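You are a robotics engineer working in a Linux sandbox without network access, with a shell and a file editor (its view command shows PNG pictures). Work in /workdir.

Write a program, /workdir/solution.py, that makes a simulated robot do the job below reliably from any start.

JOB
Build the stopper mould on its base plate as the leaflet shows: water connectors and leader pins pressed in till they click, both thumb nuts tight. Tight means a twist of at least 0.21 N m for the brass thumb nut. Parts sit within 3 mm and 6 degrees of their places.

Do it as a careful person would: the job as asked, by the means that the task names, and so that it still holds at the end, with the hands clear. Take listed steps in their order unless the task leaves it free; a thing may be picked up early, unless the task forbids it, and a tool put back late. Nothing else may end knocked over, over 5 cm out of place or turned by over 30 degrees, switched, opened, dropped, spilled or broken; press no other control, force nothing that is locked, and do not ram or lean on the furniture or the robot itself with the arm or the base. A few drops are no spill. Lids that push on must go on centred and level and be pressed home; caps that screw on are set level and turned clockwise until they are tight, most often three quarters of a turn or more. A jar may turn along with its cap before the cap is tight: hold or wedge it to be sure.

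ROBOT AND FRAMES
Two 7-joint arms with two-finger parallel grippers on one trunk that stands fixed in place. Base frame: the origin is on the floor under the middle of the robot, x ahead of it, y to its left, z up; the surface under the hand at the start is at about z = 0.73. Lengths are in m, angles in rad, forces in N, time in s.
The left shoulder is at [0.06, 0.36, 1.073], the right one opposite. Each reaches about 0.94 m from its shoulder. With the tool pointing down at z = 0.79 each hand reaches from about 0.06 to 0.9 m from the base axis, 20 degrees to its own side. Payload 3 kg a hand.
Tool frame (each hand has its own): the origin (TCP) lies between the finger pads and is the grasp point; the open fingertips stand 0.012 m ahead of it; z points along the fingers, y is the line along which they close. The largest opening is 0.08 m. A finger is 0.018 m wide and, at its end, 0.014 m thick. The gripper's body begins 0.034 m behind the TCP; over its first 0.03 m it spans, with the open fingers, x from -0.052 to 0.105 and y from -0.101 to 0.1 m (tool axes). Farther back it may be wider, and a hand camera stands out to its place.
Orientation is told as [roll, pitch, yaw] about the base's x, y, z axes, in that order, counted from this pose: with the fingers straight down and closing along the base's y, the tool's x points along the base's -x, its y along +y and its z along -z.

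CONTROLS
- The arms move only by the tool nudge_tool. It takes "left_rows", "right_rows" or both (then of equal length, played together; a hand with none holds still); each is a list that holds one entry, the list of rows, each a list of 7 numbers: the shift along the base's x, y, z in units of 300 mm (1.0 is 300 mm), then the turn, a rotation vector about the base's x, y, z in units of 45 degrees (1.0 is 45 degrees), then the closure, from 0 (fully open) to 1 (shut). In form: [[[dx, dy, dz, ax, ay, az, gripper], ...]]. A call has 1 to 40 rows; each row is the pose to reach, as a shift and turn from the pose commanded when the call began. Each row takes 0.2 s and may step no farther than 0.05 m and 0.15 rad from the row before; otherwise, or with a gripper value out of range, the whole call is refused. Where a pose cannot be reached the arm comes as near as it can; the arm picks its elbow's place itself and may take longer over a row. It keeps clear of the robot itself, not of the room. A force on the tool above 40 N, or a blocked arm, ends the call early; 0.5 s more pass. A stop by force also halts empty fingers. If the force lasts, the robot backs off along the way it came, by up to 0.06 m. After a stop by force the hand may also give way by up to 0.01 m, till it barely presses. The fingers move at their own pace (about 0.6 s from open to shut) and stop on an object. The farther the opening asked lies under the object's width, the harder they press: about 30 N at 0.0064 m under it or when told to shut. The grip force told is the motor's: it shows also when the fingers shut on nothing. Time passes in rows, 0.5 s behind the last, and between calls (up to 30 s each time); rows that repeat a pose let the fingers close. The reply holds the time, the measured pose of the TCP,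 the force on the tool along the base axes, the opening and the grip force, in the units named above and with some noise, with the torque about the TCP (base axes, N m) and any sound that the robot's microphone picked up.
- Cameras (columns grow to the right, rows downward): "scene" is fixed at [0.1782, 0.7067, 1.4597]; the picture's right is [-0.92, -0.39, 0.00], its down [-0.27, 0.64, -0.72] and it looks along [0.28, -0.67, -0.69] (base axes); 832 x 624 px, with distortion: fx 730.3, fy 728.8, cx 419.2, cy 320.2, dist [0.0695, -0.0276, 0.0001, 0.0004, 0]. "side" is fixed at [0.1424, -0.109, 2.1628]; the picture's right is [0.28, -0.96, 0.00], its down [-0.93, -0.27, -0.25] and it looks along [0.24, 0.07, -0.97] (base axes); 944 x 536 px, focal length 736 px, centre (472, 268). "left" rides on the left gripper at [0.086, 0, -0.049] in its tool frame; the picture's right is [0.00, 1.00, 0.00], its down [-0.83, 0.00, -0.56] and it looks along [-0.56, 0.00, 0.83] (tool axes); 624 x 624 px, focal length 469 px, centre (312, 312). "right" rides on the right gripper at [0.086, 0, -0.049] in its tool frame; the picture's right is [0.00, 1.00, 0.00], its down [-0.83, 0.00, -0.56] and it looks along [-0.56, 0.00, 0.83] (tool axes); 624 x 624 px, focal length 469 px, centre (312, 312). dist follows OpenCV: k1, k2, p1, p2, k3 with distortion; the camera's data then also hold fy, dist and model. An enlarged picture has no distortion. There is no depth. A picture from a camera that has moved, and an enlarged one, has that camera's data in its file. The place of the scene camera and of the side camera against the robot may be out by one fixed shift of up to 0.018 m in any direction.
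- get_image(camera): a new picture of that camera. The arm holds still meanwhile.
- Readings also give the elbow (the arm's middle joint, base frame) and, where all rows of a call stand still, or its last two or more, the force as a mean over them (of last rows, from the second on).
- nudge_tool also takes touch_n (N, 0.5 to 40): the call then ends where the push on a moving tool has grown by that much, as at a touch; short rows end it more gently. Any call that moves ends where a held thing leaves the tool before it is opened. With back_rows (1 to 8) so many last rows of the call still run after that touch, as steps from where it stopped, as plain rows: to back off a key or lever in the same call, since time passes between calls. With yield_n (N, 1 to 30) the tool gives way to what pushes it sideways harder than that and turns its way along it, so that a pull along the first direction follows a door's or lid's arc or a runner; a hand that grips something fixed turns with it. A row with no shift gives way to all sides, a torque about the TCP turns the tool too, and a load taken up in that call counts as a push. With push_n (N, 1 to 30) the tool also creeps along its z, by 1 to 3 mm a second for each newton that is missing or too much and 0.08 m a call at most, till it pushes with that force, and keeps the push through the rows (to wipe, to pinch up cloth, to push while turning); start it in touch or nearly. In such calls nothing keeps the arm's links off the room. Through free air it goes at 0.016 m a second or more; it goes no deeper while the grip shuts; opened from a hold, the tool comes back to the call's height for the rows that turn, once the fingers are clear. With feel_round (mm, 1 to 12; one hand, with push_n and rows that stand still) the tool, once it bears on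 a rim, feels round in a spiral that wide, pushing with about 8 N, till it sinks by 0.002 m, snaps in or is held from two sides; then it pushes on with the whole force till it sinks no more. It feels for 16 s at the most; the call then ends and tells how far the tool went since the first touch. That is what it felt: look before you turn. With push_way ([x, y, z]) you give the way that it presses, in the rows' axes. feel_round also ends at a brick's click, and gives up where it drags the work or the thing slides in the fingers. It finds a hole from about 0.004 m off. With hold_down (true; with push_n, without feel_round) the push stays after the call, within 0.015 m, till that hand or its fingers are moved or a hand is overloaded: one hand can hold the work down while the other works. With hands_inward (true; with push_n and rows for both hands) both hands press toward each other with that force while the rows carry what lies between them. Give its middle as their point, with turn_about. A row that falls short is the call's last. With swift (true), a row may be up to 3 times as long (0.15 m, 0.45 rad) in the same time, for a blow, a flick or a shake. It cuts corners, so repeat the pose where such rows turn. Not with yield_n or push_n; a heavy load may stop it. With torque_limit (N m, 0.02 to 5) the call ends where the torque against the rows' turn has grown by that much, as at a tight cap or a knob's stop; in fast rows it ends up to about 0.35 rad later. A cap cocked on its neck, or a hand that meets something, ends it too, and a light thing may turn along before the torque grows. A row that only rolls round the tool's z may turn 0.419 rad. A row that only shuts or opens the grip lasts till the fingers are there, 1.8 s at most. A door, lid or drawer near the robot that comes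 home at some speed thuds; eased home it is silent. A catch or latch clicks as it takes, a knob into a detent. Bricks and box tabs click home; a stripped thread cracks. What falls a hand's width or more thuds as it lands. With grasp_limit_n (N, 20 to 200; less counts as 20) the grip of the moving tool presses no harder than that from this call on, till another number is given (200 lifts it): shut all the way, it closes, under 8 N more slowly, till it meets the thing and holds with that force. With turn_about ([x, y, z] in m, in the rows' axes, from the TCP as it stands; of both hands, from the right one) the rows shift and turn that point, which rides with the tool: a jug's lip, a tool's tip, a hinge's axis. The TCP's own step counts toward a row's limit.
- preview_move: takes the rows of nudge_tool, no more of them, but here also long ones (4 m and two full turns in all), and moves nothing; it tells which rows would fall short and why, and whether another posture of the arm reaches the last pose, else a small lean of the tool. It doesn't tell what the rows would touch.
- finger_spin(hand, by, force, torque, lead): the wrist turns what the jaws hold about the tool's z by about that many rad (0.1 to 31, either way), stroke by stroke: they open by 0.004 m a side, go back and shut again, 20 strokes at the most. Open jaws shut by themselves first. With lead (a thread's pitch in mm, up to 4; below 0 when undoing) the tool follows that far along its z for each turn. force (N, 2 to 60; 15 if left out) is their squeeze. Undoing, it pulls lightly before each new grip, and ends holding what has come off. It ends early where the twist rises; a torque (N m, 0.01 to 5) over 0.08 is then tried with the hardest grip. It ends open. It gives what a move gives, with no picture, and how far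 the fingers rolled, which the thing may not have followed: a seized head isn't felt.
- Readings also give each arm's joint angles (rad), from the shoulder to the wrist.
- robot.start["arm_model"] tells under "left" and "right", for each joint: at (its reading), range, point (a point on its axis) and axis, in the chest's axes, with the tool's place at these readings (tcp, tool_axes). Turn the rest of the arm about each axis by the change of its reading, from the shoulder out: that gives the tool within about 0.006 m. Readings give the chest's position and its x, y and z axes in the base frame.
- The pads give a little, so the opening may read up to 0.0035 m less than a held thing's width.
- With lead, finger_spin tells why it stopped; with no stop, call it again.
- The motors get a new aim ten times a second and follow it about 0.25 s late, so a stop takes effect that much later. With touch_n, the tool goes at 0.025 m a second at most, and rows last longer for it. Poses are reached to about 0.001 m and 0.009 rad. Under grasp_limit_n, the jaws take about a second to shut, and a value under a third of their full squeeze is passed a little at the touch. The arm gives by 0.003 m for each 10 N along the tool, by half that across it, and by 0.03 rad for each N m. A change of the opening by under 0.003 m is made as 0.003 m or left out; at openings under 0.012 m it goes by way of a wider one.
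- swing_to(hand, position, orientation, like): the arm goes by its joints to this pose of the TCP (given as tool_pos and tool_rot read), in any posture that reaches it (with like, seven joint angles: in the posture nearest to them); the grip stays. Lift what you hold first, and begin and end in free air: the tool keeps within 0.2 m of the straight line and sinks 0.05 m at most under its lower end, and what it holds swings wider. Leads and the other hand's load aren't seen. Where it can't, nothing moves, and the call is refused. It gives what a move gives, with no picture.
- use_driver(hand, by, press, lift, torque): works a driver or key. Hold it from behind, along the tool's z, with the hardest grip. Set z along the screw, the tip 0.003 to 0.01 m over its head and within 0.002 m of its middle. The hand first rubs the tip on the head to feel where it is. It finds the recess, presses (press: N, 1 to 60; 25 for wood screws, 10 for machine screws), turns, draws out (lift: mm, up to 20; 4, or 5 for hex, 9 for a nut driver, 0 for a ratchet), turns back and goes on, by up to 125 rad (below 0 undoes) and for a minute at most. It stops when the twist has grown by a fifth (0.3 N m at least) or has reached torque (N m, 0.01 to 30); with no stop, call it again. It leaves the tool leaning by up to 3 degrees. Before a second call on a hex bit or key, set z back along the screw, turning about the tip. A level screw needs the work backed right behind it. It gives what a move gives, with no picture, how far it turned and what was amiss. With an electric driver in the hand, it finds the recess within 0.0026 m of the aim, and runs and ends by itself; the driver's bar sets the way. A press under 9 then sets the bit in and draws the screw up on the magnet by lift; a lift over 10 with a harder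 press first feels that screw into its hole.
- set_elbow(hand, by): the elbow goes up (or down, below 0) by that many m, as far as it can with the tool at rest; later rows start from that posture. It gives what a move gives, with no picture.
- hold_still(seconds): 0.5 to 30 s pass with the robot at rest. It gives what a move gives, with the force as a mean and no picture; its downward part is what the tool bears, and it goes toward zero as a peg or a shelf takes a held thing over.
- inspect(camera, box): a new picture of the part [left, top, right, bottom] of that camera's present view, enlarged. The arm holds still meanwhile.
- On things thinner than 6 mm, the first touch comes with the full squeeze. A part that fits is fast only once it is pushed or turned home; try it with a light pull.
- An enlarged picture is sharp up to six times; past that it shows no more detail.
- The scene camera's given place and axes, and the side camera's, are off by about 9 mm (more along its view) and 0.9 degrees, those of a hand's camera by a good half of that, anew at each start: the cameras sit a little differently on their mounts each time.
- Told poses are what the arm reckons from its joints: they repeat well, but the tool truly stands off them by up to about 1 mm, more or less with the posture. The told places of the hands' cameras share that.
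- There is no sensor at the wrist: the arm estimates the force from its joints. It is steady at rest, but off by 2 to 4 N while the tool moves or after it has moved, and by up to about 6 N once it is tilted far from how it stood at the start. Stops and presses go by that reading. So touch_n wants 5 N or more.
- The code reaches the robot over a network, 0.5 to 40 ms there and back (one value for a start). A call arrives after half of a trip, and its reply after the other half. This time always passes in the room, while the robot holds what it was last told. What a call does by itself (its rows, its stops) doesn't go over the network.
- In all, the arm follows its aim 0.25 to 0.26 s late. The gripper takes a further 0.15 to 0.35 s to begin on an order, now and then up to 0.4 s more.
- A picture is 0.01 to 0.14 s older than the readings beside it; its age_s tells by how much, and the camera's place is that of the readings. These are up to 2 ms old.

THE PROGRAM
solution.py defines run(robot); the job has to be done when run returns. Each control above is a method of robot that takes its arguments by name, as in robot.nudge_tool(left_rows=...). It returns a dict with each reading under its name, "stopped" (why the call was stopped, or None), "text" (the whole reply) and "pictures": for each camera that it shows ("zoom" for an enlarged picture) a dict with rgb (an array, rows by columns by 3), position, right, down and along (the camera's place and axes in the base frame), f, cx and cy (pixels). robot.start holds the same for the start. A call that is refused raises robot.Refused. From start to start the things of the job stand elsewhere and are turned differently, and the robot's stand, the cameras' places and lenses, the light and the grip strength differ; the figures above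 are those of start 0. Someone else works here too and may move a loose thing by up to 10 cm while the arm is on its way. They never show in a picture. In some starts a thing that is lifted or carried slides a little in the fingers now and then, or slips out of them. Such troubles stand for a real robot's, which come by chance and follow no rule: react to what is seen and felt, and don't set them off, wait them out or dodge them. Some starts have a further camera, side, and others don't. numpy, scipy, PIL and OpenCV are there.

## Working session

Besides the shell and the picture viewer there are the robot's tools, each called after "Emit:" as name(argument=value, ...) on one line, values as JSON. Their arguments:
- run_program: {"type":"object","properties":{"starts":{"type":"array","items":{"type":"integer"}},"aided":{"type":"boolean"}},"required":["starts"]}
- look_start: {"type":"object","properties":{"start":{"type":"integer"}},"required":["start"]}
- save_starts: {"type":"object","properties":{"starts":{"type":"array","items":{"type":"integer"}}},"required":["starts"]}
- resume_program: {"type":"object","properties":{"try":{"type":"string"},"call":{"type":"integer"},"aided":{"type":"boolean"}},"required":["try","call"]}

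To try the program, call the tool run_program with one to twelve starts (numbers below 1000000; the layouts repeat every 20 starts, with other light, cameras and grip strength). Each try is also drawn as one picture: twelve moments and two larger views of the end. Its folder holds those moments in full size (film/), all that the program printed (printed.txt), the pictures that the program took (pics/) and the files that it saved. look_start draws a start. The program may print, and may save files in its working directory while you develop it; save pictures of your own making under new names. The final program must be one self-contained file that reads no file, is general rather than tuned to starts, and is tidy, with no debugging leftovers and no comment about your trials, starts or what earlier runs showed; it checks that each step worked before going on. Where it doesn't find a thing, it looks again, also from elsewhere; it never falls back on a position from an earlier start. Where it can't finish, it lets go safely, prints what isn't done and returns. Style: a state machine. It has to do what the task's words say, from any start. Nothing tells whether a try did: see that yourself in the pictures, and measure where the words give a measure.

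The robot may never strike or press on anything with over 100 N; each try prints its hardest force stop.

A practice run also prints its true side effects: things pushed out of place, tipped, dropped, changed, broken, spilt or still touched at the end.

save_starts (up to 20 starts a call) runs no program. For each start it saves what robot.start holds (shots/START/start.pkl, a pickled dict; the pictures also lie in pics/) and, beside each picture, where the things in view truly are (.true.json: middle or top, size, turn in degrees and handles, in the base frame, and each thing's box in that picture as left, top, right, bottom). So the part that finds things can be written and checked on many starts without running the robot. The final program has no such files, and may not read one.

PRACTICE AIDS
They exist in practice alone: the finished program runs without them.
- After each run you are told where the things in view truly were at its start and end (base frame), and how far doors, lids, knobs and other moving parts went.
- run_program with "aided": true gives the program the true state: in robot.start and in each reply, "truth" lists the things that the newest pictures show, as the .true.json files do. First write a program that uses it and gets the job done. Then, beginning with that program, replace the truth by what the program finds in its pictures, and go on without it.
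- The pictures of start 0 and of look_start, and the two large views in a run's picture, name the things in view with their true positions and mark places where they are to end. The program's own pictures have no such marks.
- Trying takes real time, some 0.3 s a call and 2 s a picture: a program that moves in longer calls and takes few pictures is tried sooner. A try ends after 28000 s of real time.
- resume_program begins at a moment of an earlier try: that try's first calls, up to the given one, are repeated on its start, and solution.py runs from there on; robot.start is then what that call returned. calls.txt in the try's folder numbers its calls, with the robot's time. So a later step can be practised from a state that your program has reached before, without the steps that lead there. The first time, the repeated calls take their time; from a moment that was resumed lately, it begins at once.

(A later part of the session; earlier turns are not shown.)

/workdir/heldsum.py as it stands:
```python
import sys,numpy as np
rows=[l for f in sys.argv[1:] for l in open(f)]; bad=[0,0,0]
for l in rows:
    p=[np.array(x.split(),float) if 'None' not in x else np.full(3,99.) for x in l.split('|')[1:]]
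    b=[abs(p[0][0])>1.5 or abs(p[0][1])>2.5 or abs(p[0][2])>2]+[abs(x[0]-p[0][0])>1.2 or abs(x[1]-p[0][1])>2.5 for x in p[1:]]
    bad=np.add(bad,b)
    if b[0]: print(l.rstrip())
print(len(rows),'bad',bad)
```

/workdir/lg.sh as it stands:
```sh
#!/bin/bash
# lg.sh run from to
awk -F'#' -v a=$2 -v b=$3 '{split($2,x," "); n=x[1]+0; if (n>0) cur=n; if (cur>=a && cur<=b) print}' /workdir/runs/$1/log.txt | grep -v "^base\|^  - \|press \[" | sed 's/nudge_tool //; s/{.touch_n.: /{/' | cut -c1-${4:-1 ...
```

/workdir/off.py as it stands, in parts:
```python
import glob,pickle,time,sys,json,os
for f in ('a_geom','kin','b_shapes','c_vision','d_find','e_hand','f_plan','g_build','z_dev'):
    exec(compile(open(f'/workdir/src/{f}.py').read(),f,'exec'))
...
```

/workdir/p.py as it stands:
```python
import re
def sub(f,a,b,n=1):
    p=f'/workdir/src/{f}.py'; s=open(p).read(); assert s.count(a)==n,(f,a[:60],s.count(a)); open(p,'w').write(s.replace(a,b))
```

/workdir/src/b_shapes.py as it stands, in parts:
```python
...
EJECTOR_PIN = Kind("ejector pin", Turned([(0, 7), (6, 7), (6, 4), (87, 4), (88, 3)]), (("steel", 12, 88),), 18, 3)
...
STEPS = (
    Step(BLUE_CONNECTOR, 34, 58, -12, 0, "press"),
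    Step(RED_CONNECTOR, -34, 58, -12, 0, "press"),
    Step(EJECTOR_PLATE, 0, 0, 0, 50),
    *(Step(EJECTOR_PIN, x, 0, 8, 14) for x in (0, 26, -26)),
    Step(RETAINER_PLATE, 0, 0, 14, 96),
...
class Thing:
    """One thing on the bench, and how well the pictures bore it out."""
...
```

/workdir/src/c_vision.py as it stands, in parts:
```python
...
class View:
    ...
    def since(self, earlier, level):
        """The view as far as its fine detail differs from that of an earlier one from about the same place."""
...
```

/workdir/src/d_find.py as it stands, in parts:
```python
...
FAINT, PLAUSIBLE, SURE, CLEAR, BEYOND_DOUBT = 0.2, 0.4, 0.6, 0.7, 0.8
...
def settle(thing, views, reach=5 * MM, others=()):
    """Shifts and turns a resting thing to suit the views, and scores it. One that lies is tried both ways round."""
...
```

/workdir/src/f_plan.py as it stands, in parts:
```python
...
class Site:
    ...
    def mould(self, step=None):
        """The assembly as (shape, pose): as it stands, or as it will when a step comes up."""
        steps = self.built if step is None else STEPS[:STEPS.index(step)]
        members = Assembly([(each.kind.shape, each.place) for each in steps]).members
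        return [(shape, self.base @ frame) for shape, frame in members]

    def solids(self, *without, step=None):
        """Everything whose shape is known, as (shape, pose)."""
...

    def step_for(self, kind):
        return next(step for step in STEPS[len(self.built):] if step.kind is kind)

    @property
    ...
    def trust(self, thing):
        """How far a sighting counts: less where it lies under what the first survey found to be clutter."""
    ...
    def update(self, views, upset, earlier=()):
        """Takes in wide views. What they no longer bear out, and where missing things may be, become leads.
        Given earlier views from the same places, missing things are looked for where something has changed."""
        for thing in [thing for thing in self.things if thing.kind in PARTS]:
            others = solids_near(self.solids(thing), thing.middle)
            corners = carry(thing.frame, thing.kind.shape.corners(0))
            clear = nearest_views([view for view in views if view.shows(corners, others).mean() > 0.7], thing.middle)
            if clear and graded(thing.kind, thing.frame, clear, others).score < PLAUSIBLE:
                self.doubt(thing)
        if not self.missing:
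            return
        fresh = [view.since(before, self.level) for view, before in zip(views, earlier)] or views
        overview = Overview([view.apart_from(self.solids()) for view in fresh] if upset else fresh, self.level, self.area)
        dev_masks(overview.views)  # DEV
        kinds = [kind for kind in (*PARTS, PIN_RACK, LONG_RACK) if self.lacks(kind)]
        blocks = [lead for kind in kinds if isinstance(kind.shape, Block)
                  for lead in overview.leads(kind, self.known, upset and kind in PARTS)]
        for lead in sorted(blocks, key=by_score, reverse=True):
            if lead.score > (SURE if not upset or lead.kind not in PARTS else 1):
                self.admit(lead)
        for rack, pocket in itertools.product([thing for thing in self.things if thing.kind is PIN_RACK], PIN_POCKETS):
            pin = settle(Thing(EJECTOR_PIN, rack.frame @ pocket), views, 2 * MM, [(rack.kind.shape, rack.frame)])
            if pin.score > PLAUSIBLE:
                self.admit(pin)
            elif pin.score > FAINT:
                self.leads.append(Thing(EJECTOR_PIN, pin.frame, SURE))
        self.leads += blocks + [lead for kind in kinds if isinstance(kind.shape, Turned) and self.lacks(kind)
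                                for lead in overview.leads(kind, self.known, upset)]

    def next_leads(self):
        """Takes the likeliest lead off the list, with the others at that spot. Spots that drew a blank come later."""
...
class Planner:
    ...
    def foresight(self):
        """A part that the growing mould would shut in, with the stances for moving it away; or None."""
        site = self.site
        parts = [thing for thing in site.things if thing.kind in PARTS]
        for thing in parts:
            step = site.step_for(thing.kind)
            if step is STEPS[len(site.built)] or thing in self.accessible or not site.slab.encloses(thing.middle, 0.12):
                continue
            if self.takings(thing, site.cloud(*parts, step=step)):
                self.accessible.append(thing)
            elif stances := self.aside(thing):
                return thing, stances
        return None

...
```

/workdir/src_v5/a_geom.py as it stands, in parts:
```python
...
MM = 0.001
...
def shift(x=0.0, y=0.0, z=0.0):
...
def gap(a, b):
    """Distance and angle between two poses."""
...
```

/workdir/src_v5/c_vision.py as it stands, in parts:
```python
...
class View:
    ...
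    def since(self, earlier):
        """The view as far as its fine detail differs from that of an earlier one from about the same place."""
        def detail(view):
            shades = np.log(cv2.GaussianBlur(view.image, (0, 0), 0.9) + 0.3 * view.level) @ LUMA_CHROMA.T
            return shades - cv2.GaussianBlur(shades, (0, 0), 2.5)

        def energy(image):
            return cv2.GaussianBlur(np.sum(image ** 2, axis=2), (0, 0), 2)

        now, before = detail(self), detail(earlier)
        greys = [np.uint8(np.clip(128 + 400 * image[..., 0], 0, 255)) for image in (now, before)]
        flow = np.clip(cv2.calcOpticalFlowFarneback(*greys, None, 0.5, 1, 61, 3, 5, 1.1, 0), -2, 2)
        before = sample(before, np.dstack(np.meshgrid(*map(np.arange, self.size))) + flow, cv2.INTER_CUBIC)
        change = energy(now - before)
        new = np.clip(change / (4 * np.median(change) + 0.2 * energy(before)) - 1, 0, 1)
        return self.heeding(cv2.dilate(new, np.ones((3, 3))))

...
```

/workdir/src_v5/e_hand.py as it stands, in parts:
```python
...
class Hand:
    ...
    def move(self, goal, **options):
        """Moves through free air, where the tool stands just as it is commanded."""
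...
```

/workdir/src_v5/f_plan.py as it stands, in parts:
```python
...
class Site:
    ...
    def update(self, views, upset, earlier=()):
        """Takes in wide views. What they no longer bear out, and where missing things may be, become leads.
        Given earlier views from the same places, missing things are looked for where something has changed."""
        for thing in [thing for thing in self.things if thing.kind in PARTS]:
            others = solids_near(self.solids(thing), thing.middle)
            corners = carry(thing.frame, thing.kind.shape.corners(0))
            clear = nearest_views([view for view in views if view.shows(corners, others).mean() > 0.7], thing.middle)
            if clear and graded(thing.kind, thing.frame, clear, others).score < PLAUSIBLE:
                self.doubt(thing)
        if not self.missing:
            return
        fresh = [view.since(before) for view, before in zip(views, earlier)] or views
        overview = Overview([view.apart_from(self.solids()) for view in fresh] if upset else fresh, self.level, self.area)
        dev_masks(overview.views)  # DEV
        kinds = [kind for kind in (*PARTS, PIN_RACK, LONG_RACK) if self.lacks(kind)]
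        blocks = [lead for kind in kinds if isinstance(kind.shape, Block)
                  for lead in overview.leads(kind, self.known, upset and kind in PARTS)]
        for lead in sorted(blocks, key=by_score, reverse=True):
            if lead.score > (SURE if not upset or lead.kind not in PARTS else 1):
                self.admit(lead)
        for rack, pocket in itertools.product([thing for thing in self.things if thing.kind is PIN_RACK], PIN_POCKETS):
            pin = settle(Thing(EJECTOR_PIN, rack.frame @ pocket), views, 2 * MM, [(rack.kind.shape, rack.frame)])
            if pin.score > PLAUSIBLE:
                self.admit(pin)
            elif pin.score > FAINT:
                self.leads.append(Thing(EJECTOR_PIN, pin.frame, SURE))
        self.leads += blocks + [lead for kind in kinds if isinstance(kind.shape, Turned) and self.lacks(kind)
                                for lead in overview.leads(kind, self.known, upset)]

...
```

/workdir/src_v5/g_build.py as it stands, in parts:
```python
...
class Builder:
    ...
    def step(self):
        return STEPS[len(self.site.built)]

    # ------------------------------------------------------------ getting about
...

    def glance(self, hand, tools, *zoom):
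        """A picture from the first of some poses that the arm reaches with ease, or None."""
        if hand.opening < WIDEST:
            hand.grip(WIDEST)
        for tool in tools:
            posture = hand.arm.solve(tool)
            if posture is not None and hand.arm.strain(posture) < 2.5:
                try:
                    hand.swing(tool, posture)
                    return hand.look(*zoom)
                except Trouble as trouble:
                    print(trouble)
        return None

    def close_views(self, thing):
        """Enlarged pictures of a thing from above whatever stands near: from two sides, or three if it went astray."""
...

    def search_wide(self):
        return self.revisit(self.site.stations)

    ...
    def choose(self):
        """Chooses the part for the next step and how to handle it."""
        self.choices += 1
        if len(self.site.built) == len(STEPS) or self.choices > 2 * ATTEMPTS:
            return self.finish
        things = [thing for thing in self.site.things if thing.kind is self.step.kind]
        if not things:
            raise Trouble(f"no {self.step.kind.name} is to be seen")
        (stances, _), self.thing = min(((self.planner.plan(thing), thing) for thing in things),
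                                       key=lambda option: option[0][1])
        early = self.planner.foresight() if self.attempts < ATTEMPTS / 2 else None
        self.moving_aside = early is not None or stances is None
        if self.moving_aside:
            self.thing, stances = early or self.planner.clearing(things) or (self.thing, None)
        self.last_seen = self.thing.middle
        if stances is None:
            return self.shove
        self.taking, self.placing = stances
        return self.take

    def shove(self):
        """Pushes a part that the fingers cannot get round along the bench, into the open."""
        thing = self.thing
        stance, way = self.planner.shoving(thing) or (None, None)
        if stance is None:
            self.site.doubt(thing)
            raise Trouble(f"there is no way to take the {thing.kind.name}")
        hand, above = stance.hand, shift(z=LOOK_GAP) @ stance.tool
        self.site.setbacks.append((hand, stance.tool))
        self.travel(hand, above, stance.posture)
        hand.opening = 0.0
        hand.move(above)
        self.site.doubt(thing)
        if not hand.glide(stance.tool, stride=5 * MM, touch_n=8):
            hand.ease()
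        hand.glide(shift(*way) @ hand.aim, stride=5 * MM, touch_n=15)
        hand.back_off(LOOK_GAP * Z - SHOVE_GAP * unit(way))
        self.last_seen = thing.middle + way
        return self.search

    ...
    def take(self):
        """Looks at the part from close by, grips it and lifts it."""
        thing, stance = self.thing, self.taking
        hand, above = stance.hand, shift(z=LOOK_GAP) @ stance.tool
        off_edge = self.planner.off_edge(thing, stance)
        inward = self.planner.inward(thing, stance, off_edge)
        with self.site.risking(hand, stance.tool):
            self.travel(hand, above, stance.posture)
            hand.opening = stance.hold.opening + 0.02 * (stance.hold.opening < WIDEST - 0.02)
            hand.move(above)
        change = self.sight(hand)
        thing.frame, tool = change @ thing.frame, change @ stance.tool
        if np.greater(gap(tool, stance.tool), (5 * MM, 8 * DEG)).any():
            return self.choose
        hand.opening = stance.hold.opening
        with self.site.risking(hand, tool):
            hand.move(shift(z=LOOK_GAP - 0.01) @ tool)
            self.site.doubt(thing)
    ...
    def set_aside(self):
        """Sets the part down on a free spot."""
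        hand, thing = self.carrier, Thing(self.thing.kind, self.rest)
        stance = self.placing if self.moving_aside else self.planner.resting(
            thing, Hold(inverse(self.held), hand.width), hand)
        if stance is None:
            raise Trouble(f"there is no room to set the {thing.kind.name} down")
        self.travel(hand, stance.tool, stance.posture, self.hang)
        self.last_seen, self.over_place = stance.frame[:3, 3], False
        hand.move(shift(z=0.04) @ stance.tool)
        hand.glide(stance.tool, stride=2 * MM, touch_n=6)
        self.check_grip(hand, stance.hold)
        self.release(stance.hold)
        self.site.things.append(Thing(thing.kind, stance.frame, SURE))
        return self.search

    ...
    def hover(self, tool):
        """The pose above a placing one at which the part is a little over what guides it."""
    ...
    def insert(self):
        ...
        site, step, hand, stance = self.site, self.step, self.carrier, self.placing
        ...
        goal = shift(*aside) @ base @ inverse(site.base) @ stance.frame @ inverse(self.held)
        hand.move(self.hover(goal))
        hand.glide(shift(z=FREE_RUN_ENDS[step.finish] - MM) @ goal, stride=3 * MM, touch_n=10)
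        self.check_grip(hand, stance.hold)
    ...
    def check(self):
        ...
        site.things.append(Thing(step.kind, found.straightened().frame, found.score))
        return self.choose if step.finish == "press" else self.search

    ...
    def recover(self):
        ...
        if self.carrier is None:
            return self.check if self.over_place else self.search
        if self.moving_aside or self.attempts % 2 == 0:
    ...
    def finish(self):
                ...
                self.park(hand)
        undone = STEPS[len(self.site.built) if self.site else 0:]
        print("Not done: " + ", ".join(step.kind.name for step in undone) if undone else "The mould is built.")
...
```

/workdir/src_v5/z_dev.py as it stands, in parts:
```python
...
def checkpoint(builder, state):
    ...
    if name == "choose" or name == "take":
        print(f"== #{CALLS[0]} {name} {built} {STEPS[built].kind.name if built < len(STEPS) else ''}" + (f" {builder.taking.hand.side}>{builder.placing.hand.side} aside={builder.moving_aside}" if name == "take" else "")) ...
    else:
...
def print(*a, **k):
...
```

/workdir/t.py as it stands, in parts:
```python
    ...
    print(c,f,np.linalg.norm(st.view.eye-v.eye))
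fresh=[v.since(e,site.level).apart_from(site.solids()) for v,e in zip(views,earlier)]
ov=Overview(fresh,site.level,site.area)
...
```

```bash
cd /workdir && cp src_v5/c_vision.py src/c_vision.py && diff src_v5/c_vision.py src/c_vision.py; python3 - <<'E'
exec(open('p.py').read())
sub('f_plan','view.since(before, self.level)','view.since(before)')
sub('c_vision','flow = np.clip(cv2.calcOpticalFlowFarneback(*greys, None, 0.5, 1, 61, 3, 5, 1.1, 0), -2, 2)','flow = np.clip(cv2.calcOpticalFlowFarneback(*greys, None, 0.5, 2, 61, 6, 5, 1.1, 0), -8, 8)')
E
sed -i 's/v.since(e,site.level)/v.since(e)/' t.py; python3 t.py | tail -3; diff src_v5/b_shapes.py src/b_shapes.py
```

```text
upright 0.0 [(0.26, array([914.9, -30.2]), 0), (0.23, array([898.4, -61.7]), 0), (0.19, array([907.4, -46.7]), 0), (0.19, array([689.9,  10.3]), 0), (0.19, array([944.9, 197.8]), 0), (0.16, array([854.9, -46.7]), 0), (0.15, array([860.9, -10.7]), 0), (0.14, array([812.9,  16.3]), 0)]
lying 0.0 [(0.24, array([638.9, -39.2]), -94), (0.23, array([637.4, -46.7]), -86), (0.19, array([637.4, -58.7]), 86), (0.16, array([854.9, -49.7]), 79), (0.16, array([859.4, -31.7]), -101)]
[array([1.3, 3.3]), array([1.1, 7.8]), array([2.1, 9.3])]
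230a231
> PIN_TIP = Turned(EJECTOR_PIN.shape.profile[-2:] / MM)
```

View /workdir/v/m1.png

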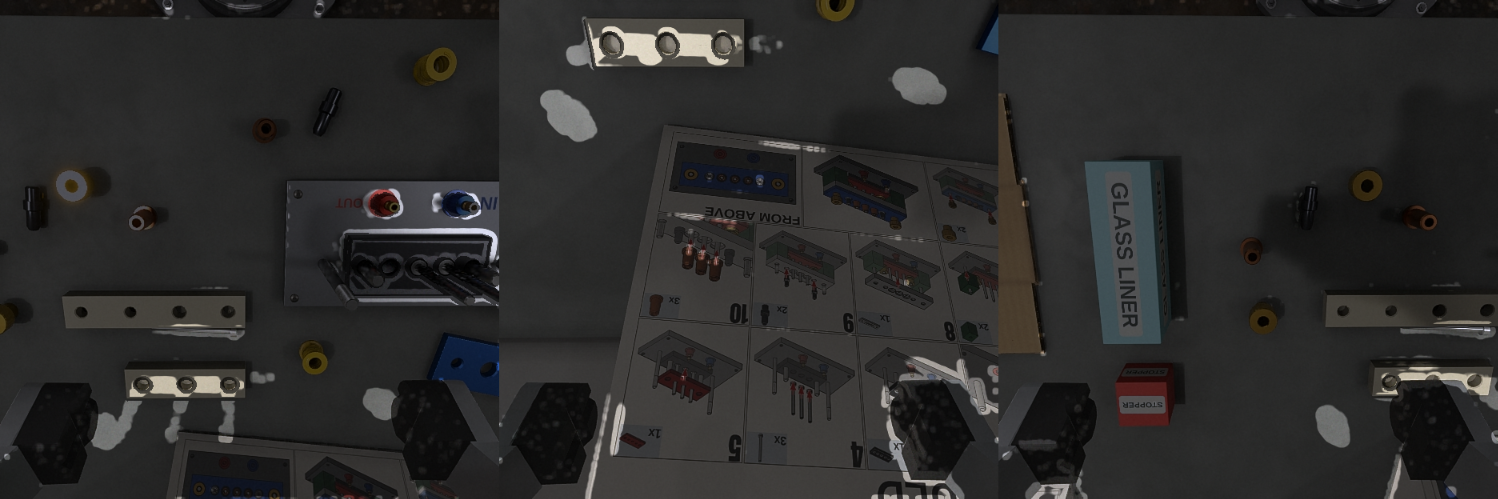

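```bash
cd /workdir && cat >> t.py <<'E'
site.leads=[]
site.update(views,True,earlier)
while L:=site.next_leads():
    print('LEAD',[(round(float(l.score),2),l.middle*1e3,round(float(l.frame[2,2]),2)) for l in L],site.trust(L[0]))
E
python3 t.py | grep LEAD | head; python3 heldsum.py /tmp/ho0.txt; cat /tmp/ho0.txt | head -70
```

```text
LEAD [(0.28, array([502.3, 180. , 788.9]), 1.0)] 1.0
LEAD [(0.25, array([631.7, -45.8, 750.4]), -0.04), (0.24, array([639.6, -45.9, 734.4]), -0.04), (0.24, array([639.8, -40.2, 734.4]), -0.04)] 1.0
LEAD [(0.22, array([687.8, -60.8, 788.9]), 1.0)] 1.0
LEAD [(0.24, array([688.5, -12.5, 788.9]), 1.0)] 1.0
029_start49 408 scp |  -0.8   6.2  -0.0 |  -0.8   6.2  -0.0 |  -0.8   6.2  -0.0
19 bad [1 1 2]
029_start40 154 bc |   0.4  -0.1   0.6 |   1.2  -1.0  -0.1 |   0.4  -0.1   0.6
029_start40 624 scp |  -0.5   0.4  -0.3 |  -0.5   0.4  -0.3 |  -0.1   0.2  -0.2
029_start40 866 tn |  -0.7  -0.5  -0.2 |  -0.4  -0.7  -0.1 |  -0.2  -0.8  -0.1
029_start41 435 rb |   0.0   0.3  -0.1 |  -0.0   0.3  -0.1 |  -0.0   0.3  -0.1
029_start41 652 tn |  -0.2  -0.7  -0.0 |  -0.2  -0.8   0.0 |  -0.2  -0.8   0.0
029_start42 549 rb |  -0.6   0.9  -0.4 |  -0.5   0.9   0.2 |  -0.5   0.9   0.2
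029_start42 788 bcp |  -0.5   0.2  -0.2 |  -0.5   0.2  -0.2 |  -0.5   0.2  -0.2
029_start43 332 rs |  -0.1  -0.7   0.2 |   0.0  -0.7   0.2 |   0.0  -0.7   0.2
029_start43 515 cc |  -0.7  -0.2  -0.2 |  -0.8  -0.1  -0.2 |  -0.8  -0.1  -0.2
029_start44 328 rs |   1.1  -0.9   0.3 |   1.1  -0.9   0.3 |   1.1  -0.9   0.3
029_start44 510 cc |  -0.6   0.0  -0.7 |  -0.5  -0.1  -0.8 |  -0.5  -0.1  -0.8
029_start46 310 rrp |  -0.1   0.4  -0.4 |  -0.1   0.4  -0.4 |  -0.1   0.4  -0.4
029_start46 489 cc |  -1.1  -0.1  -0.4 |  -1.0  -0.2  -0.5 |  -1.0  -0.2  -0.5
029_start47 214 bep |  -0.1  -0.3  -0.2 |  -0.1  -0.4  -0.3 |  -0.1  -0.4  -0.2
029_start47 441 lp |   0.4   0.2   0.3 |   1.7  -0.7  -0.5 |   2.3  -1.0  -0.2
029_start48 217 rc |  -0.6   0.4  -0.7 |  -0.6   0.4  -0.7 |  -0.7   0.6  -0.6
029_start48 426 lp |   0.4  -0.6   0.5 |   1.2  -1.4  -0.7 |   1.9  -1.6  -0.4
029_start49 156 bc |  -0.7   0.4   0.1 |  -0.7   0.4   0.1 |  -0.7   0.4   0.1
029_start49 408 scp |  -0.8   6.2  -0.0 |  -0.8   6.2  -0.0 |  -0.8   6.2  -0.0
```

```bash
cd /workdir && sed -n 165,340p src/b_shapes.py
```

```text
        return np.vstack([np.zeros((0, 3))] + found)

    def attitudes(self):
        result = {"upright": pose()}
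        if not self.reversible:
            result["inverted"] = shift(z=self.height) @ spin(X, np.pi)
        if self.half[2] > 0.4 * self.half.max():
            result["lying"] = shift(z=self.half[0]) @ spin(Y, np.pi / 2) @ shift(z=-self.half[2])
            result["sideways"] = shift(z=self.half[1]) @ spin(X, np.pi / 2) @ shift(z=-self.half[2])
        return result

    def resting_up(self, up):
        return np.sign(up) * (np.abs(up) == np.abs(up).max())


class Assembly:
    """The base plate with its posts, and the parts on it as (shape, pose). The origin is on the plate's
    face, midway between the posts; x runs along them toward the IN port, y toward the ports."""

    PORTS = np.array([[34, 58, 0], [-34, 58, 0]]) * MM
    SLAB = (Block((244, 122, 16)), shift(0, 17 * MM, -16 * MM))
    POSTS = [(shape, shift(x=side * x * MM)) for side in (1, -1) for x, shape in (
        (86, Turned([(0, 5), (101, 5), (102, 4)])), (50, Turned([(0, 6), (48.5, 6), (50, 4.5)])))]

    def __init__(self, parts=()):
        self.members = [self.SLAB, *self.POSTS, *parts]

    def edges(self, eye):
        found = [circle(port, 13 * MM, 1.5 * MM) for port in self.PORTS]
        for shape, frame in self.members:
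            edges = shape.edges(carry(inverse(frame), eye))[::1 if isinstance(shape, Block) else 2]
            found.append(np.hstack([carry(frame, edges[:, :3]), edges[:, 3:] @ frame[:3, :3].T]))
        found = np.vstack(found)
        found = found[found[:, 2] > -1e-6]
        return found[~self.hides(found[:, :3], eye)]

    def hides(self, points, eye):
        return np.any([shape.hides(carry(inverse(frame), points), carry(inverse(frame), eye))
                       for shape, frame in self.members], axis=0)

    def surface(self):
        return np.vstack([carry(frame, shape.surface()) for shape, frame in self.members])


@dataclass(frozen=True, eq=False)
class Kind:
    """A kind of thing. Its paint lists (colour, lowest height, highest height), and
    the fingertips go as far as 'grip' under its top; all in mm."""

    name: str
    shape: object
    paint: tuple = ()
    grip: float = 0.0
    count: int = 1
    rests: str = "upright"


CONNECTOR = Turned([(0, 3.9), (1.1, 5), (12, 5), (12, 8.3), (12.7, 8.8), (27.3, 8.8), (28, 8.3), (28, 4.5),
                    (32.8, 4.5), (33.8, 3.5), (35, 3.5), (36, 4.5), (40.5, 4.5), (41, 4)])
CONNECTOR_BORE = Turned([(40.9, 2.7), (41, 2.7)])
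BLUE_CONNECTOR, RED_CONNECTOR = (
    Kind(f"{colour} connector", CONNECTOR, ((colour, 12, 28), ("brass", 1, 12), ("brass", 28, 40)), 10.5, 1, "lying")
    for colour in ("blue", "red"))
EJECTOR_PLATE = Kind("black ejector plate", Block((128, 56, 14), [(50, 7.6)], [(0, 8.3), (26, 8.3)]),
                     (("black", 0, 14),), 10)
EJECTOR_PIN = Kind("ejector pin", Turned([(0, 7), (6, 7), (6, 4), (87, 4), (88, 3)]), (("steel", 12, 88),), 18, 3)
PIN_TIP = Turned(EJECTOR_PIN.shape.profile[-2:] / MM)
RETAINER_PLATE = Kind("red retainer plate", Block((128, 56, 10), [(0, 5.9), (26, 5.9), (50, 7.6)]),
                      (("red", 0, 10),), 7.3)
SPRING = Kind("return spring", Turned([(0, 12.5), (2.5, 12.5), (2.5, 11.3), (22, 11.3), (22, 12.5), (24.5, 12.5)],
                                      6.5, True), (("yellow", 0, 24.5),), 9, 2)
RISER = Kind("riser block", Block((40, 56, 50), [(0, 7)]), (("green", 0, 50),), 13, 2)
CORE_PLATE = Kind("silver core plate", Block((212, 56, 18), [(86, 6.8)], [(0, 11.9), (26, 11.9), (50, 7.2)],
                                             [(0, 5.7), (26, 5.7)]), (("steel", 0, 18),), 14)
LEADER_PIN = Kind("leader pin", Turned([(0, 4.8), (1.2, 6), (13, 6), (13, 8), (21.6, 8), (21.6, 7.6), (22.7, 6),
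                                        (37, 6), (41, 4)]), (("jet", 0, 41),), 16, 2, "lying")
CORE = Kind("copper core", Turned([(0, 11), (6, 11), (6, 8.6), (32.5, 7.7), (34, 6.3)], 4.3),
            (("copper", 0, 34),), 16, 3)
CLAMP_PLATE = Kind("blue clamp plate", Block((212, 56, 10), [(0, 10.1), (26, 10.1), (50, 9.7), (86, 6.8)]),
                   (("blue", 0, 10),), 7.3)
NUT = Kind("thumb nut", Turned([(0, 9), (12, 9), (15, 13.8), (27, 13.8), (28, 13)], 5.6), (("brass", 0, 28),), 9, 2)
PIN_RACK = Kind("pin rack", Block((124, 34, 16), blind=[(0, 8.3), (45, 8.3)]), (("cream", 0, 16),))
LONG_RACK = Kind("long rack", Block((178, 34, 16), blind=[(24, 6.6), (72, 6.6)]), (("cream", 0, 16),))
BASE_PLATE = Kind("base plate", Assembly.SLAB[0])
PIN_POCKETS = [shift(x * MM, 0, 5 * MM) for x in (-45, 0, 45)]


@dataclass(frozen=True)
class Step:
    """One part's place on the base plate, and the height at which its foot meets what guides it; in mm."""

    kind: Kind
    x: float
    y: float
    z: float
    mouth: float
    finish: str = "lay"

    @property
    def place(self):
        return shift(self.x * MM, self.y * MM, self.z * MM)


STEPS = (
    Step(BLUE_CONNECTOR, 34, 58, -12, 0, "press"),
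    Step(RED_CONNECTOR, -34, 58, -12, 0, "press"),
    Step(EJECTOR_PLATE, 0, 0, 0, 50),
    *(Step(EJECTOR_PIN, x, 0, 8, 14) for x in (0, 26, -26)),
    Step(RETAINER_PLATE, 0, 0, 14, 96),
    *(Step(SPRING, x, 0, 24, 50) for x in (50, -50)),
    *(Step(RISER, x, 0, 0, 102) for x in (86, -86)),
    Step(CORE_PLATE, 0, 0, 50, 102),
    *(Step(LEADER_PIN, x, 0, 55, 68, "press") for x in (50, -50)),
    *(Step(CORE, x, 0, 62, 96) for x in (0, 26, -26)),
    Step(CLAMP_PLATE, 0, 0, 68, 102),
    *(Step(NUT, x, 0, 78, 102, "screw") for x in (86, -86)),
)
PARTS = tuple(dict.fromkeys(step.kind for step in STEPS))


@dataclass(eq=False)
class Thing:
    """One thing on the bench, and how well the pictures bore it out."""

    kind: Kind
    frame: np.ndarray
    score: float = 0.0

    @property
    def middle(self):
        return carry(self.frame, Z * self.kind.shape.half)

    @property
    def top(self):
        return carry(self.frame, self.kind.shape.corners(0))[:, 2].max()

    @property
    def up(self):
        return self.kind.shape.resting_up(self.frame[2, :3])

    @property
    def lies(self):
        return abs(self.up[2]) < 0.9

    @property
    def stands(self):
        return self.up[2] >= 0.9

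    @property
    def has_heading(self):
        return self.lies or isinstance(self.kind.shape, Block)

    def turned(self, turn):
        """The thing after a rotation about its middle."""
        return Thing(self.kind, pose(turn, self.middle) @ shift(*-self.middle) @ self.frame)

    def straightened(self):
        """The thing as it would rest if nothing tilted it."""
        return self.turned(align(self.frame[:3, :3] @ self.up, Z))

    def footprint(self, margin=0.0):
        """The outline seen from above, as a convex polygon."""
        corners = carry(self.frame, self.kind.shape.corners(margin))
        return cv2.convexHull(corners[:, :2].astype(np.float32))[:, 0]

    def matches(self, other):
        """Whether another is of the same kind, and at about the same spot."""
        return self.kind is other.kind and np.linalg.norm((self.middle - other.middle)[:2]) < 0.02

    def encloses(self, points, margin):
        half = self.kind.shape.half
        return np.all(np.abs(carry(inverse(self.frame), points) - Z * half) < half + margin, axis=-1)
```

```bash
cd /workdir && python3 - <<'E'
exec(open('p.py').read())
sub('g_build','''        return STEPS[len(self.site.built)]
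''','''        return self.site.undone[0]
''')
sub('f_plan','''    def step_for(self, kind):
        return next(step for step in STEPS[len(self.built):] if step.kind is kind)
''','''    @property
    def undone(self):
        return [step for step in STEPS if step not in self.built]

    def step_for(self, kind):
        return next(step for step in self.undone if step.kind is kind)
''')
sub('f_plan','''        steps = self.built if step is None else STEPS[:STEPS.index(step)]
''','''        steps = [each for each in STEPS if each in self.built or step and STEPS.index(each) < STEPS.index(step)]
''')
sub('f_plan','step is STEPS[len(site.built)]','step is site.undone[0]')
sub('g_build','if len(self.site.built) == len(STEPS) or','if not self.site.undone or')
sub('g_build','undone = STEPS[len(self.site.built) if self.site else 0:]','undone = self.site.undone if self.site else STEPS')
sub('g_build','''    def glance(self, hand, tools, *zoom):''','''    def descend(self, hand, goal):
        """Comes down from there: by feel, once a trouble may have left something in the way."""
        hand.move(goal, **{"touch_n": 10} if self.attempts or self.site.missing else {})

    def glance(self, hand, tools, *zoom):''')
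sub('g_build','''        hand.opening = 0.0
        hand.move(above)
''','''        hand.opening = 0.0
        self.descend(hand, above)
''',2)
sub('g_build','''WIDEST - 0.02)
            hand.move(above)''','''WIDEST - 0.02)
            self.descend(hand, above)''')
sub('g_build','hand.move(shift(z=0.04) @ stance.tool)','self.descend(hand, shift(z=0.04) @ stance.tool)')
sub('g_build','''        hand.move(self.hover(goal))
''','''        hand.move(self.hover(goal), touch_n=10)
''')
sub('g_build','''    def search_wide(self):''','''    def check_pins(self):
        """Sees whether a mishap has upset an ejector pin. They stand loose till the red plate holds them."""
        site = self.site
        if site.built and site.built[-1].kind is EJECTOR_PIN:
            views = self.close_views(Thing(EJECTOR_PIN, site.base @ site.built[-1].place))
            for step in [step for step in site.built if step.kind is EJECTOR_PIN and views]:
                pin = Thing(EJECTOR_PIN, site.base @ step.place)
                others = [(shape, frame) for shape, frame in site.solids() if gap(frame, pin.frame)[0] > MM]
                print("    pin", step.x, [round(float(settle(pin, [view], 2 * MM, others).score), 2) for view in views])  # DEV
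                if max(settle(pin, [view], 2 * MM, others).score for view in views) < PLAUSIBLE:
                    print("check_pins: an ejector pin no longer stands at its place")
                    site.built.remove(step)
        return self.search

    def search_wide(self):''')
sub('g_build','return self.choose if step.finish == "press" else self.search','return self.choose if step.finish == "press" else self.check_pins')
sub('g_build','return self.check if self.over_place else self.search','return self.check if self.over_place else self.check_pins')
sub('z_dev',"{STEPS[built].kind.name if built < len(STEPS) else ''}","{builder.step.kind.name if built < len(STEPS) else ''}")
E
grep -n "len(.*built" src/*.py; bash flow.sh 033_start6 700 1300 | cut -c1-1500; bash flow.sh 033_start14 | cut -c1-1200
```

```text
src/z_dev.py:65:    built = len(builder.site.built) if builder.site else -1
 set_aside search x(ep .00 .65) x(ep .28 .32) x(ep .26 .15) x(ep .21 .21) x(ep .21 .19) x(ep .21 .13)
#789 5 ep rrA set_aside search x(ep .00 .65) x(ep .29 .19) x(ep .27 .14)
#893 8 rs rr [take: the right hand was held up (stopped in row 6 (right hand): the h] search x(rs .00 .00) x(rs .96 .97)
#944 9 rb ll [take: DROP riser block at [-33.05  12.92 232.25]] search x(rb .00 .00) x(rb .41 .81)
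#999 10 rb rl [hand_over: the riser block is not to be made out between the fingers] [insert: the riser block does not go in] set_aside [set_aside: there is no room to set the riser block down] [insert: the riser block does not go in] set_aside [set_aside: there is no room to set the riser block down] [insert: the riser block does not go in] set_aside [set_aside: there is no room to set the riser block down] [insert: the riser block does not go in] finish
 locate_base survey x(rs .92 .95) x(tn .88 .95) x(tn .85 .94) x(rs .77 .92) x(cc .62 .80) x(cc .59 .82) x(cc .59 .79) x(rc .50 .75) x(bc .48 .80) x(lp .48 .70) x(lp .41 .60)
#106 0 bc rl [take: DROP blue connector at [  -7.01 -236.73  196.45]] search x(bc .00 .00) x(bc .54 .77)
#172 1 rc rrA set_aside search x(rc .00 .80)
#253 3 ep rrA [take: DROP blue clamp plate at [-18.21   3.47 218.05]] search x(bcp .00 .01) search_wide survey x(bcp .29 .24) x(bcp .37 .29) x(bcp .36 .24) x(bcp .21 .13)
#357 3 ep rr [insert: the right hand was held up (stopped in row 1 (right hand): the] set_aside search x(bcp .58 .87)
#393 3 ep llA set_aside search x(ep .00 .35) x(ep .30 .25) x(ep .28 .28) x(ep .22 .35) search_wide x(ep .29 .48) x(ep .27 .31) x(ep .20 .11) x(ep .20 .12) survey x(ep .34 .33) x(ep .34 .18) x(ep .33 .24) x(ep .32 .31)
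#557 4 ep rr [choose: no ejector pin is to be seen] search x(ep .29 .23) x(ep .27 .18) x(ep .26 .28) x(ep .26 .34) search_wide x(ep .23 .23) x(ep .34 .38) x(ep .20 .27) x(ep .28 .25) survey x(ep .33 .31) x(ep .29 .37) x(ep .29 .33) x(ep .29 .30) [choose: no ejector pin is to be seen] search x(ep .27 .15) x(ep .25 .28) x(ep .23 .32) x(ep .22 .16) search_wide x(ep .33 .17) x(ep .27 .25) x(ep .22 .08) x(ep .35 .34) survey x(ep .35 .01) x(ep .30 .21) x(ep .28 .10) x(ep .26 .08) [choose: no ejector pin is to be seen] search x(ep .24 .25) x(ep .22 .21) x(ep .30 .14) x(ep .29 .32) x(ep .28 .31) search_wide x(ep .30 .37) x(ep .22 .15) x(ep .22 .45) x(ep .21 .17) x(ep .31 .25) survey x(ep .34 .33) x(ep .32 .20) x(ep .31 .14) x(ep .29 .19) x(ep .29 .18)
#998 5 ep ll [take: the ejector pin is not where it was] search x(ep .00 .38) x(ep .26 .11) x(ep .23 .37) x(ep .21 .45) x(ep .20 .24) search_wide x(ep .21 .14) x(ep .20 .14) x(ep .28 .26) x(ep .27 .29) x(ep .37 .10) survey x(ep .25 .08) x(ep .25 .20) x(ep .23 .19) x(ep .22 .09) x(ep .36 .19)
#1156 5 ep ll [take: the ejector pin is not where it was] search x(ep .00 .37) x(ep .24 .42) x(ep .32 .28) x(ep .26 .25) x(ep .25 .08) x(ep .23 .25) search_wide x(lp .00 .64) x(lp .34 .05) x(lp .29 .08) x(lp .28 .16) x(lp .28 .07) x(lp .25 .07) x(ep .23 .23) x(ep .20 .03) x(ep .30 .44) x(ep .27 .19) x(ep .25 .17) x(ep .22 .09) survey x(ep .26 .13) x(ep .23 .10) x(ep .37 .21) x(ep .22 .10) x(ep .31 .32) x(ep .27 .28)
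#1374 5 ep rl [take: the ejector pin is not where it was] search x(ep .26 .10) x(ep .00 .46) search_wide x(ep .32 .16) x(ep .32 .29) x(ep .27 .14) x(ep .22 .24) x(ep .26 .48) x(ep .25 .36) survey x(ep .26 .21) x(ep .36 .17) x(ep .21 .13) x(ep .20 .14) x(ep .33 .18) x(ep .31 .32)
#1531 5 ep rl [take: the ejector pin is not where it was] search x(ep .00 .47) x(ep .25 .08) search_wide x(ep .20 .17) x(ep .20 .13) x(ep .30 .46) x(ep .29 .14) x(ep .23 .22) x(ep .28 .24) x(ep .25 .32) survey x(ep .31 .24) x(ep .30 .13) x(ep .21 .17) x(ep .29 .30) x(ep .24 .24) x(ep .24 .11) x(ep .23 .16)
#1701 5 ep rl [take: the right hand was held up (stopped in row 6 (right hand): the h] finish
```

```bash
cd /workdir && bash lg.sh 033_start6 999 1050 190 | head -40; bash lg.sh 033_start14 253 425 190 | head -70; ls runs/033_start14/ | grep -i "dev_0[34]" | tr '\n' ' '; ls runs/033_start6/ | grep -i "dev_\(099\|10[0-5]\)" | tr '\n' ' '
```

```text
    #999 check: score 0.92 shift [ 0.03 -0.13  0.45] tilt 0.2 base [-0.37  1.27 -0.64]
== #999 take 10 riser block right>left aside=False
    #1004 take: score 0.92 edges 0.92 moved [-0.28  0.29  0.  ] turn 0.1
    #1006 t=1694 right {8} z=0.757 F=[0.5, -0.1, -0.8] w=0.0638 g=0.0  
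    #1007 t=1695 right {} z=0.7572 F=[1.4, -0.6, -1.0] w=0.056 g=39.7  
    #1008 t=1697 right {20} z=0.7872 F=[-0.2, -0.7, -5.8] w=0.056 g=40.4  
    #1014 held: near 0.18 far 0.30 [12.38 32.79] shift [-0.7  -0.27 -0.11] turn 0.2
hand_over: the riser block is not to be made out between the fingers
    #1024 held: near 0.23 far 0.32 [ 6.47 32.04] shift [ 1.46 -0.13 -2.42] turn 1.4
    #1026 t=1724 left {8} z=1.0218 F=[-1.4, 0.4, 0.5] w=0.0678 g=0.1  
    #1027 t=1726 left {} z=1.0217 F=[-0.6, -1.2, -0.8] w=0.056 g=40.2  
    #1028 t=1728 right {} z=1.0091 F=[0.7, -1.7, -0.3] w=0.068 g=0.2  
    #1032 t=1738 left {8} z=0.9104 F=[-0.3, -1.5, 0.3] w=0.056 g=39.8  
    #1033 held: near 0.19 far 0.40 [7.88 8.88] shift [-0.23 -0.07 -1.29] turn 0.3
    #1035 t=1742 left {10} z=0.8985 F=[-0.4, -3.0, -0.5] w=0.056 g=39.7 TOUCH 
    short 82.7
    #1037 held: near 0.44 far 0.65 [20.58 33.13] shift [0.12 0.36 0.71] turn 0.5
    #1040 t=1751 left {8} z=0.8993 F=[-0.6, 0.2, 0.8] w=0.056 g=39.8  
    #1041 held: near 0.85 far 0.85 [1.42 0.26] shift [ 0.81 -0.03 -1.1 ] turn 0.3
    #1043 t=1755 left {10} z=0.8854 F=[-0.7, -0.6, 1.1] w=0.056 g=39.6 TOUCH 
    short 12.8
    #1045 held: near 0.86 far 0.86 [0.17 0.09] shift [ 0.13  0.1  -0.04] turn 0.1
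    #1047 t=1760 left {10} z=0.8852 F=[-0.9, -0.5, 0.9] w=0.056 g=40.1 TOUCH 
    short 12.5
    #1049 held: near 0.85 far 0.85 [0.33 0.07] shift [ 0.21 -0.05  0.25] turn 0.1
    #253 check: score 0.84 shift [ 0.32  0.05 -0.52] tilt 0.3 base [ 0.03 -0.2   0.11]
== #253 take 3 ejector pin right>right aside=True
    #257 take: score 0.97 edges 0.97 moved [-0.03  0.47  0.  ] turn 0.0
    #259 t=445 right {8} z=0.7435 F=[0.4, 2.7, 0.5] w=0.0649 g=0.0  
    #260 t=447 right {} z=0.7436 F=[0.6, 2.6, 1.1] w=0.0559 g=26.8  
    #261 t=449 right {20} z=0.7738 F=[0.2, 1.5, -1.2] w=0.0559 g=26.9  
    #264 t=453 right {} z=0.9629 F=[1.2, 1.9, 0.5] w=0.0676 g=0.0  {'heard': 'thud'}
take: DROP blue clamp plate at [-18.21   3.47 218.05]
    #265 t=454 right {} z=0.9627 F=[1.2, 1.9, 0.5] w=0.0 g=20.5  
    #266 t=456 right {} z=0.9627 F=[1.3, 1.8, 0.4] w=0.008 g=0.1  
    #283 exam: blue clamp plate lead 1.00 score 0.01 at [675.46 -12.55 733.85] rise 1.00 moved [ 1.28 -3.17  0.  ]
rrp:0.88 rb:0.83 scp:0.82 rb:0.78 lr:0.73 pr:0.70 ep:0.63 ep:0.56 ep:0.53 rs:0.95 tn:0.95 tn:0.94 rs:0.92 cc:0.80 cc:0.82 cc:0.79 lp:0.70 lp:0.60
rrp:0.88 rb:0.83 scp:0.82 rb:0.78 lr:0.73 pr:0.70 ep:0.63 ep:0.56 ep:0.53 rs:0.95 tn:0.95 tn:0.94 rs:0.92 cc:0.80 cc:0.82 cc:0.79 lp:0.70 lp:0.60
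    #339 exam: blue clamp plate lead 0.29 score 0.24 at [ 623.47 -509.36  764.39] rise 0.99 moved [24.96 25.03 30.55]
    #345 exam: blue clamp plate lead 0.37 score 0.29 at [ 568.58 -508.03  759.78] rise 0.99 moved [ 2.33 26.02 25.93]
    #351 exam: blue clamp plate lead 0.36 score 0.24 at [ 520.58 -512.54  756.91] rise 0.98 moved [-15.7   21.42  23.06]
    #357 exam: blue clamp plate lead 0.21 score 0.13 at [ 563.53 -496.93  733.85] rise 1.00 moved [-2.75 -1.02  0.  ]
rrp:0.88 rb:0.83 scp:0.82 rb:0.78 lr:0.73 pr:0.70 ep:0.63 ep:0.56 ep:0.53 rs:0.95 tn:0.95 tn:0.94 rs:0.92 cc:0.80 cc:0.82 cc:0.79 lp:0.70 lp:0.60
== #357 take 3 ejector pin right>right aside=False
    #360 take: score 0.72 edges 0.72 moved [-0.02  1.1   0.  ] turn 0.0
    #362 t=594 right {8} z=0.8155 F=[-0.1, 1.3, 1.7] w=0.0166 g=0.0  
    #363 t=595 right {} z=0.8155 F=[0.0, 1.1, 1.9] w=0.0074 g=26.6  
    #364 t=597 right {20} z=0.8453 F=[0.1, 1.5, 0.9] w=0.0074 g=27.0  
    #367 t=606 right {8} z=0.8701 F=[-1.1, 2.0, 1.3] w=0.0074 g=27.0 TOUCH 
    #369 held: near 0.45 far 0.45 [0.36 0.31] shift [-0.07  0.29  0.21] turn 0.3
    #371 t=610 right {} z=0.8703 F=[-0.8, 0.6, 6.5] w=0.0074 g=26.8 the force on the tool passed its limit at 55 N (the readings are from after the stop); the 
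insert: the right hand was held up (stopped in row 1 (right hand): the force on the tool passed its limit at 55 N (the readings are from after the stop); the commanded pose is now the measur
    #376 t=622 right {6} z=0.8204 F=[0.6, 0.5, 1.4] w=0.0074 g=26.9 TOUCH 
    #377 t=623 right {} z=0.8203 F=[0.3, 0.3, 1.1] w=0.0163 g=0.1  
    #393 exam: blue clamp plate lead 0.58 score 0.87 at [673.14  -4.42 733.75] rise 1.00 moved [  2.12 -25.61  -0.1 ]
rrp:0.88 rb:0.83 scp:0.82 rb:0.78 lr:0.73 pr:0.70 ep:0.63 ep:0.56 rs:0.95 tn:0.95 tn:0.94 rs:0.92 cc:0.80 cc:0.82 cc:0.79 lp:0.70 lp:0.60 ep:0.60 bcp:0.87
== #393 take 3 ejector pin left>left aside=True
    #396 take: score 0.89 edges 0.89 moved [-0.17 -0.17  0.  ] turn 0.0
    #398 t=659 left {8} z=0.7437 F=[-0.1, 1.8, 0.3] w=0.0639 g=0.0  
    #399 t=660 left {} z=0.7435 F=[-0.3, 2.3, 0.1] w=0.0559 g=27.1  
    #400 t=662 left {20} z=0.7734 F=[-0.5, 1.8, -3.3] w=0.0559 g=27.0  
    #401 t=664 left {} z=0.9335 F=[0.0, 0.4, -3.9] w=0.0559 g=27.2  {'heard': 'thud'}
    #404 t=673 left {6} z=0.7491 F=[-0.4, 2.1, -2.7] w=0.0557 g=26.7 TOUCH 
    #405 t=674 left {} z=0.749 F=[0.3, 1.9, -0.7] w=0.0646 g=0.0  
    #421 exam: ejector pin lead 1.00 score 0.35 at [683.95 -68.51 734.44] rise -0.04 moved [  1.16  19.62 -38.41]
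dev_0300_masks.jpg dev_0339_exam.jpg dev_0345_exam.jpg dev_0351_exam.jpg dev_0357_exam.jpg dev_0360_take.jpg dev_0369_held.jpg dev_0387_masks.jpg dev_0393_exam.jpg dev_0396_take.jpg dev_0415_masks.jpg dev_0421_exam.jpg dev_0428_exam.jpg dev_0434_exam.jpg dev_0440_exam.jpg dev_0457_masks.jpg dev_0463_exam.jpg dev_0470_exam.jpg dev_0476_exam.jpg dev_0483_exam.jpg dev_0994_held.jpg dev_0999_check.jpg dev_1004_take.jpg dev_1014_held.jpg dev_1024_held.jpg dev_1033_held.jpg dev_1037_held.jpg dev_1041_held.jpg dev_1045_held.jpg dev_1049_held.jpg dev_1053_held.jpg dev_1057_held.jpg 
```

```bash
cd /workdir && ls runs/033_start14/dev_02[67]*; python3 mont.py v/m1.png 4 400 runs/033_start6/dev_{1004_take,1014_held,1024_held,1033_held,1037_held,1041_held,1045_held}.jpg runs/033_start14/dev_{0283_exam,0369_held,0393_exam,0396_take,0421_exam}.jpg
```

```text
runs/033_start14/dev_0276_masks.jpg
```

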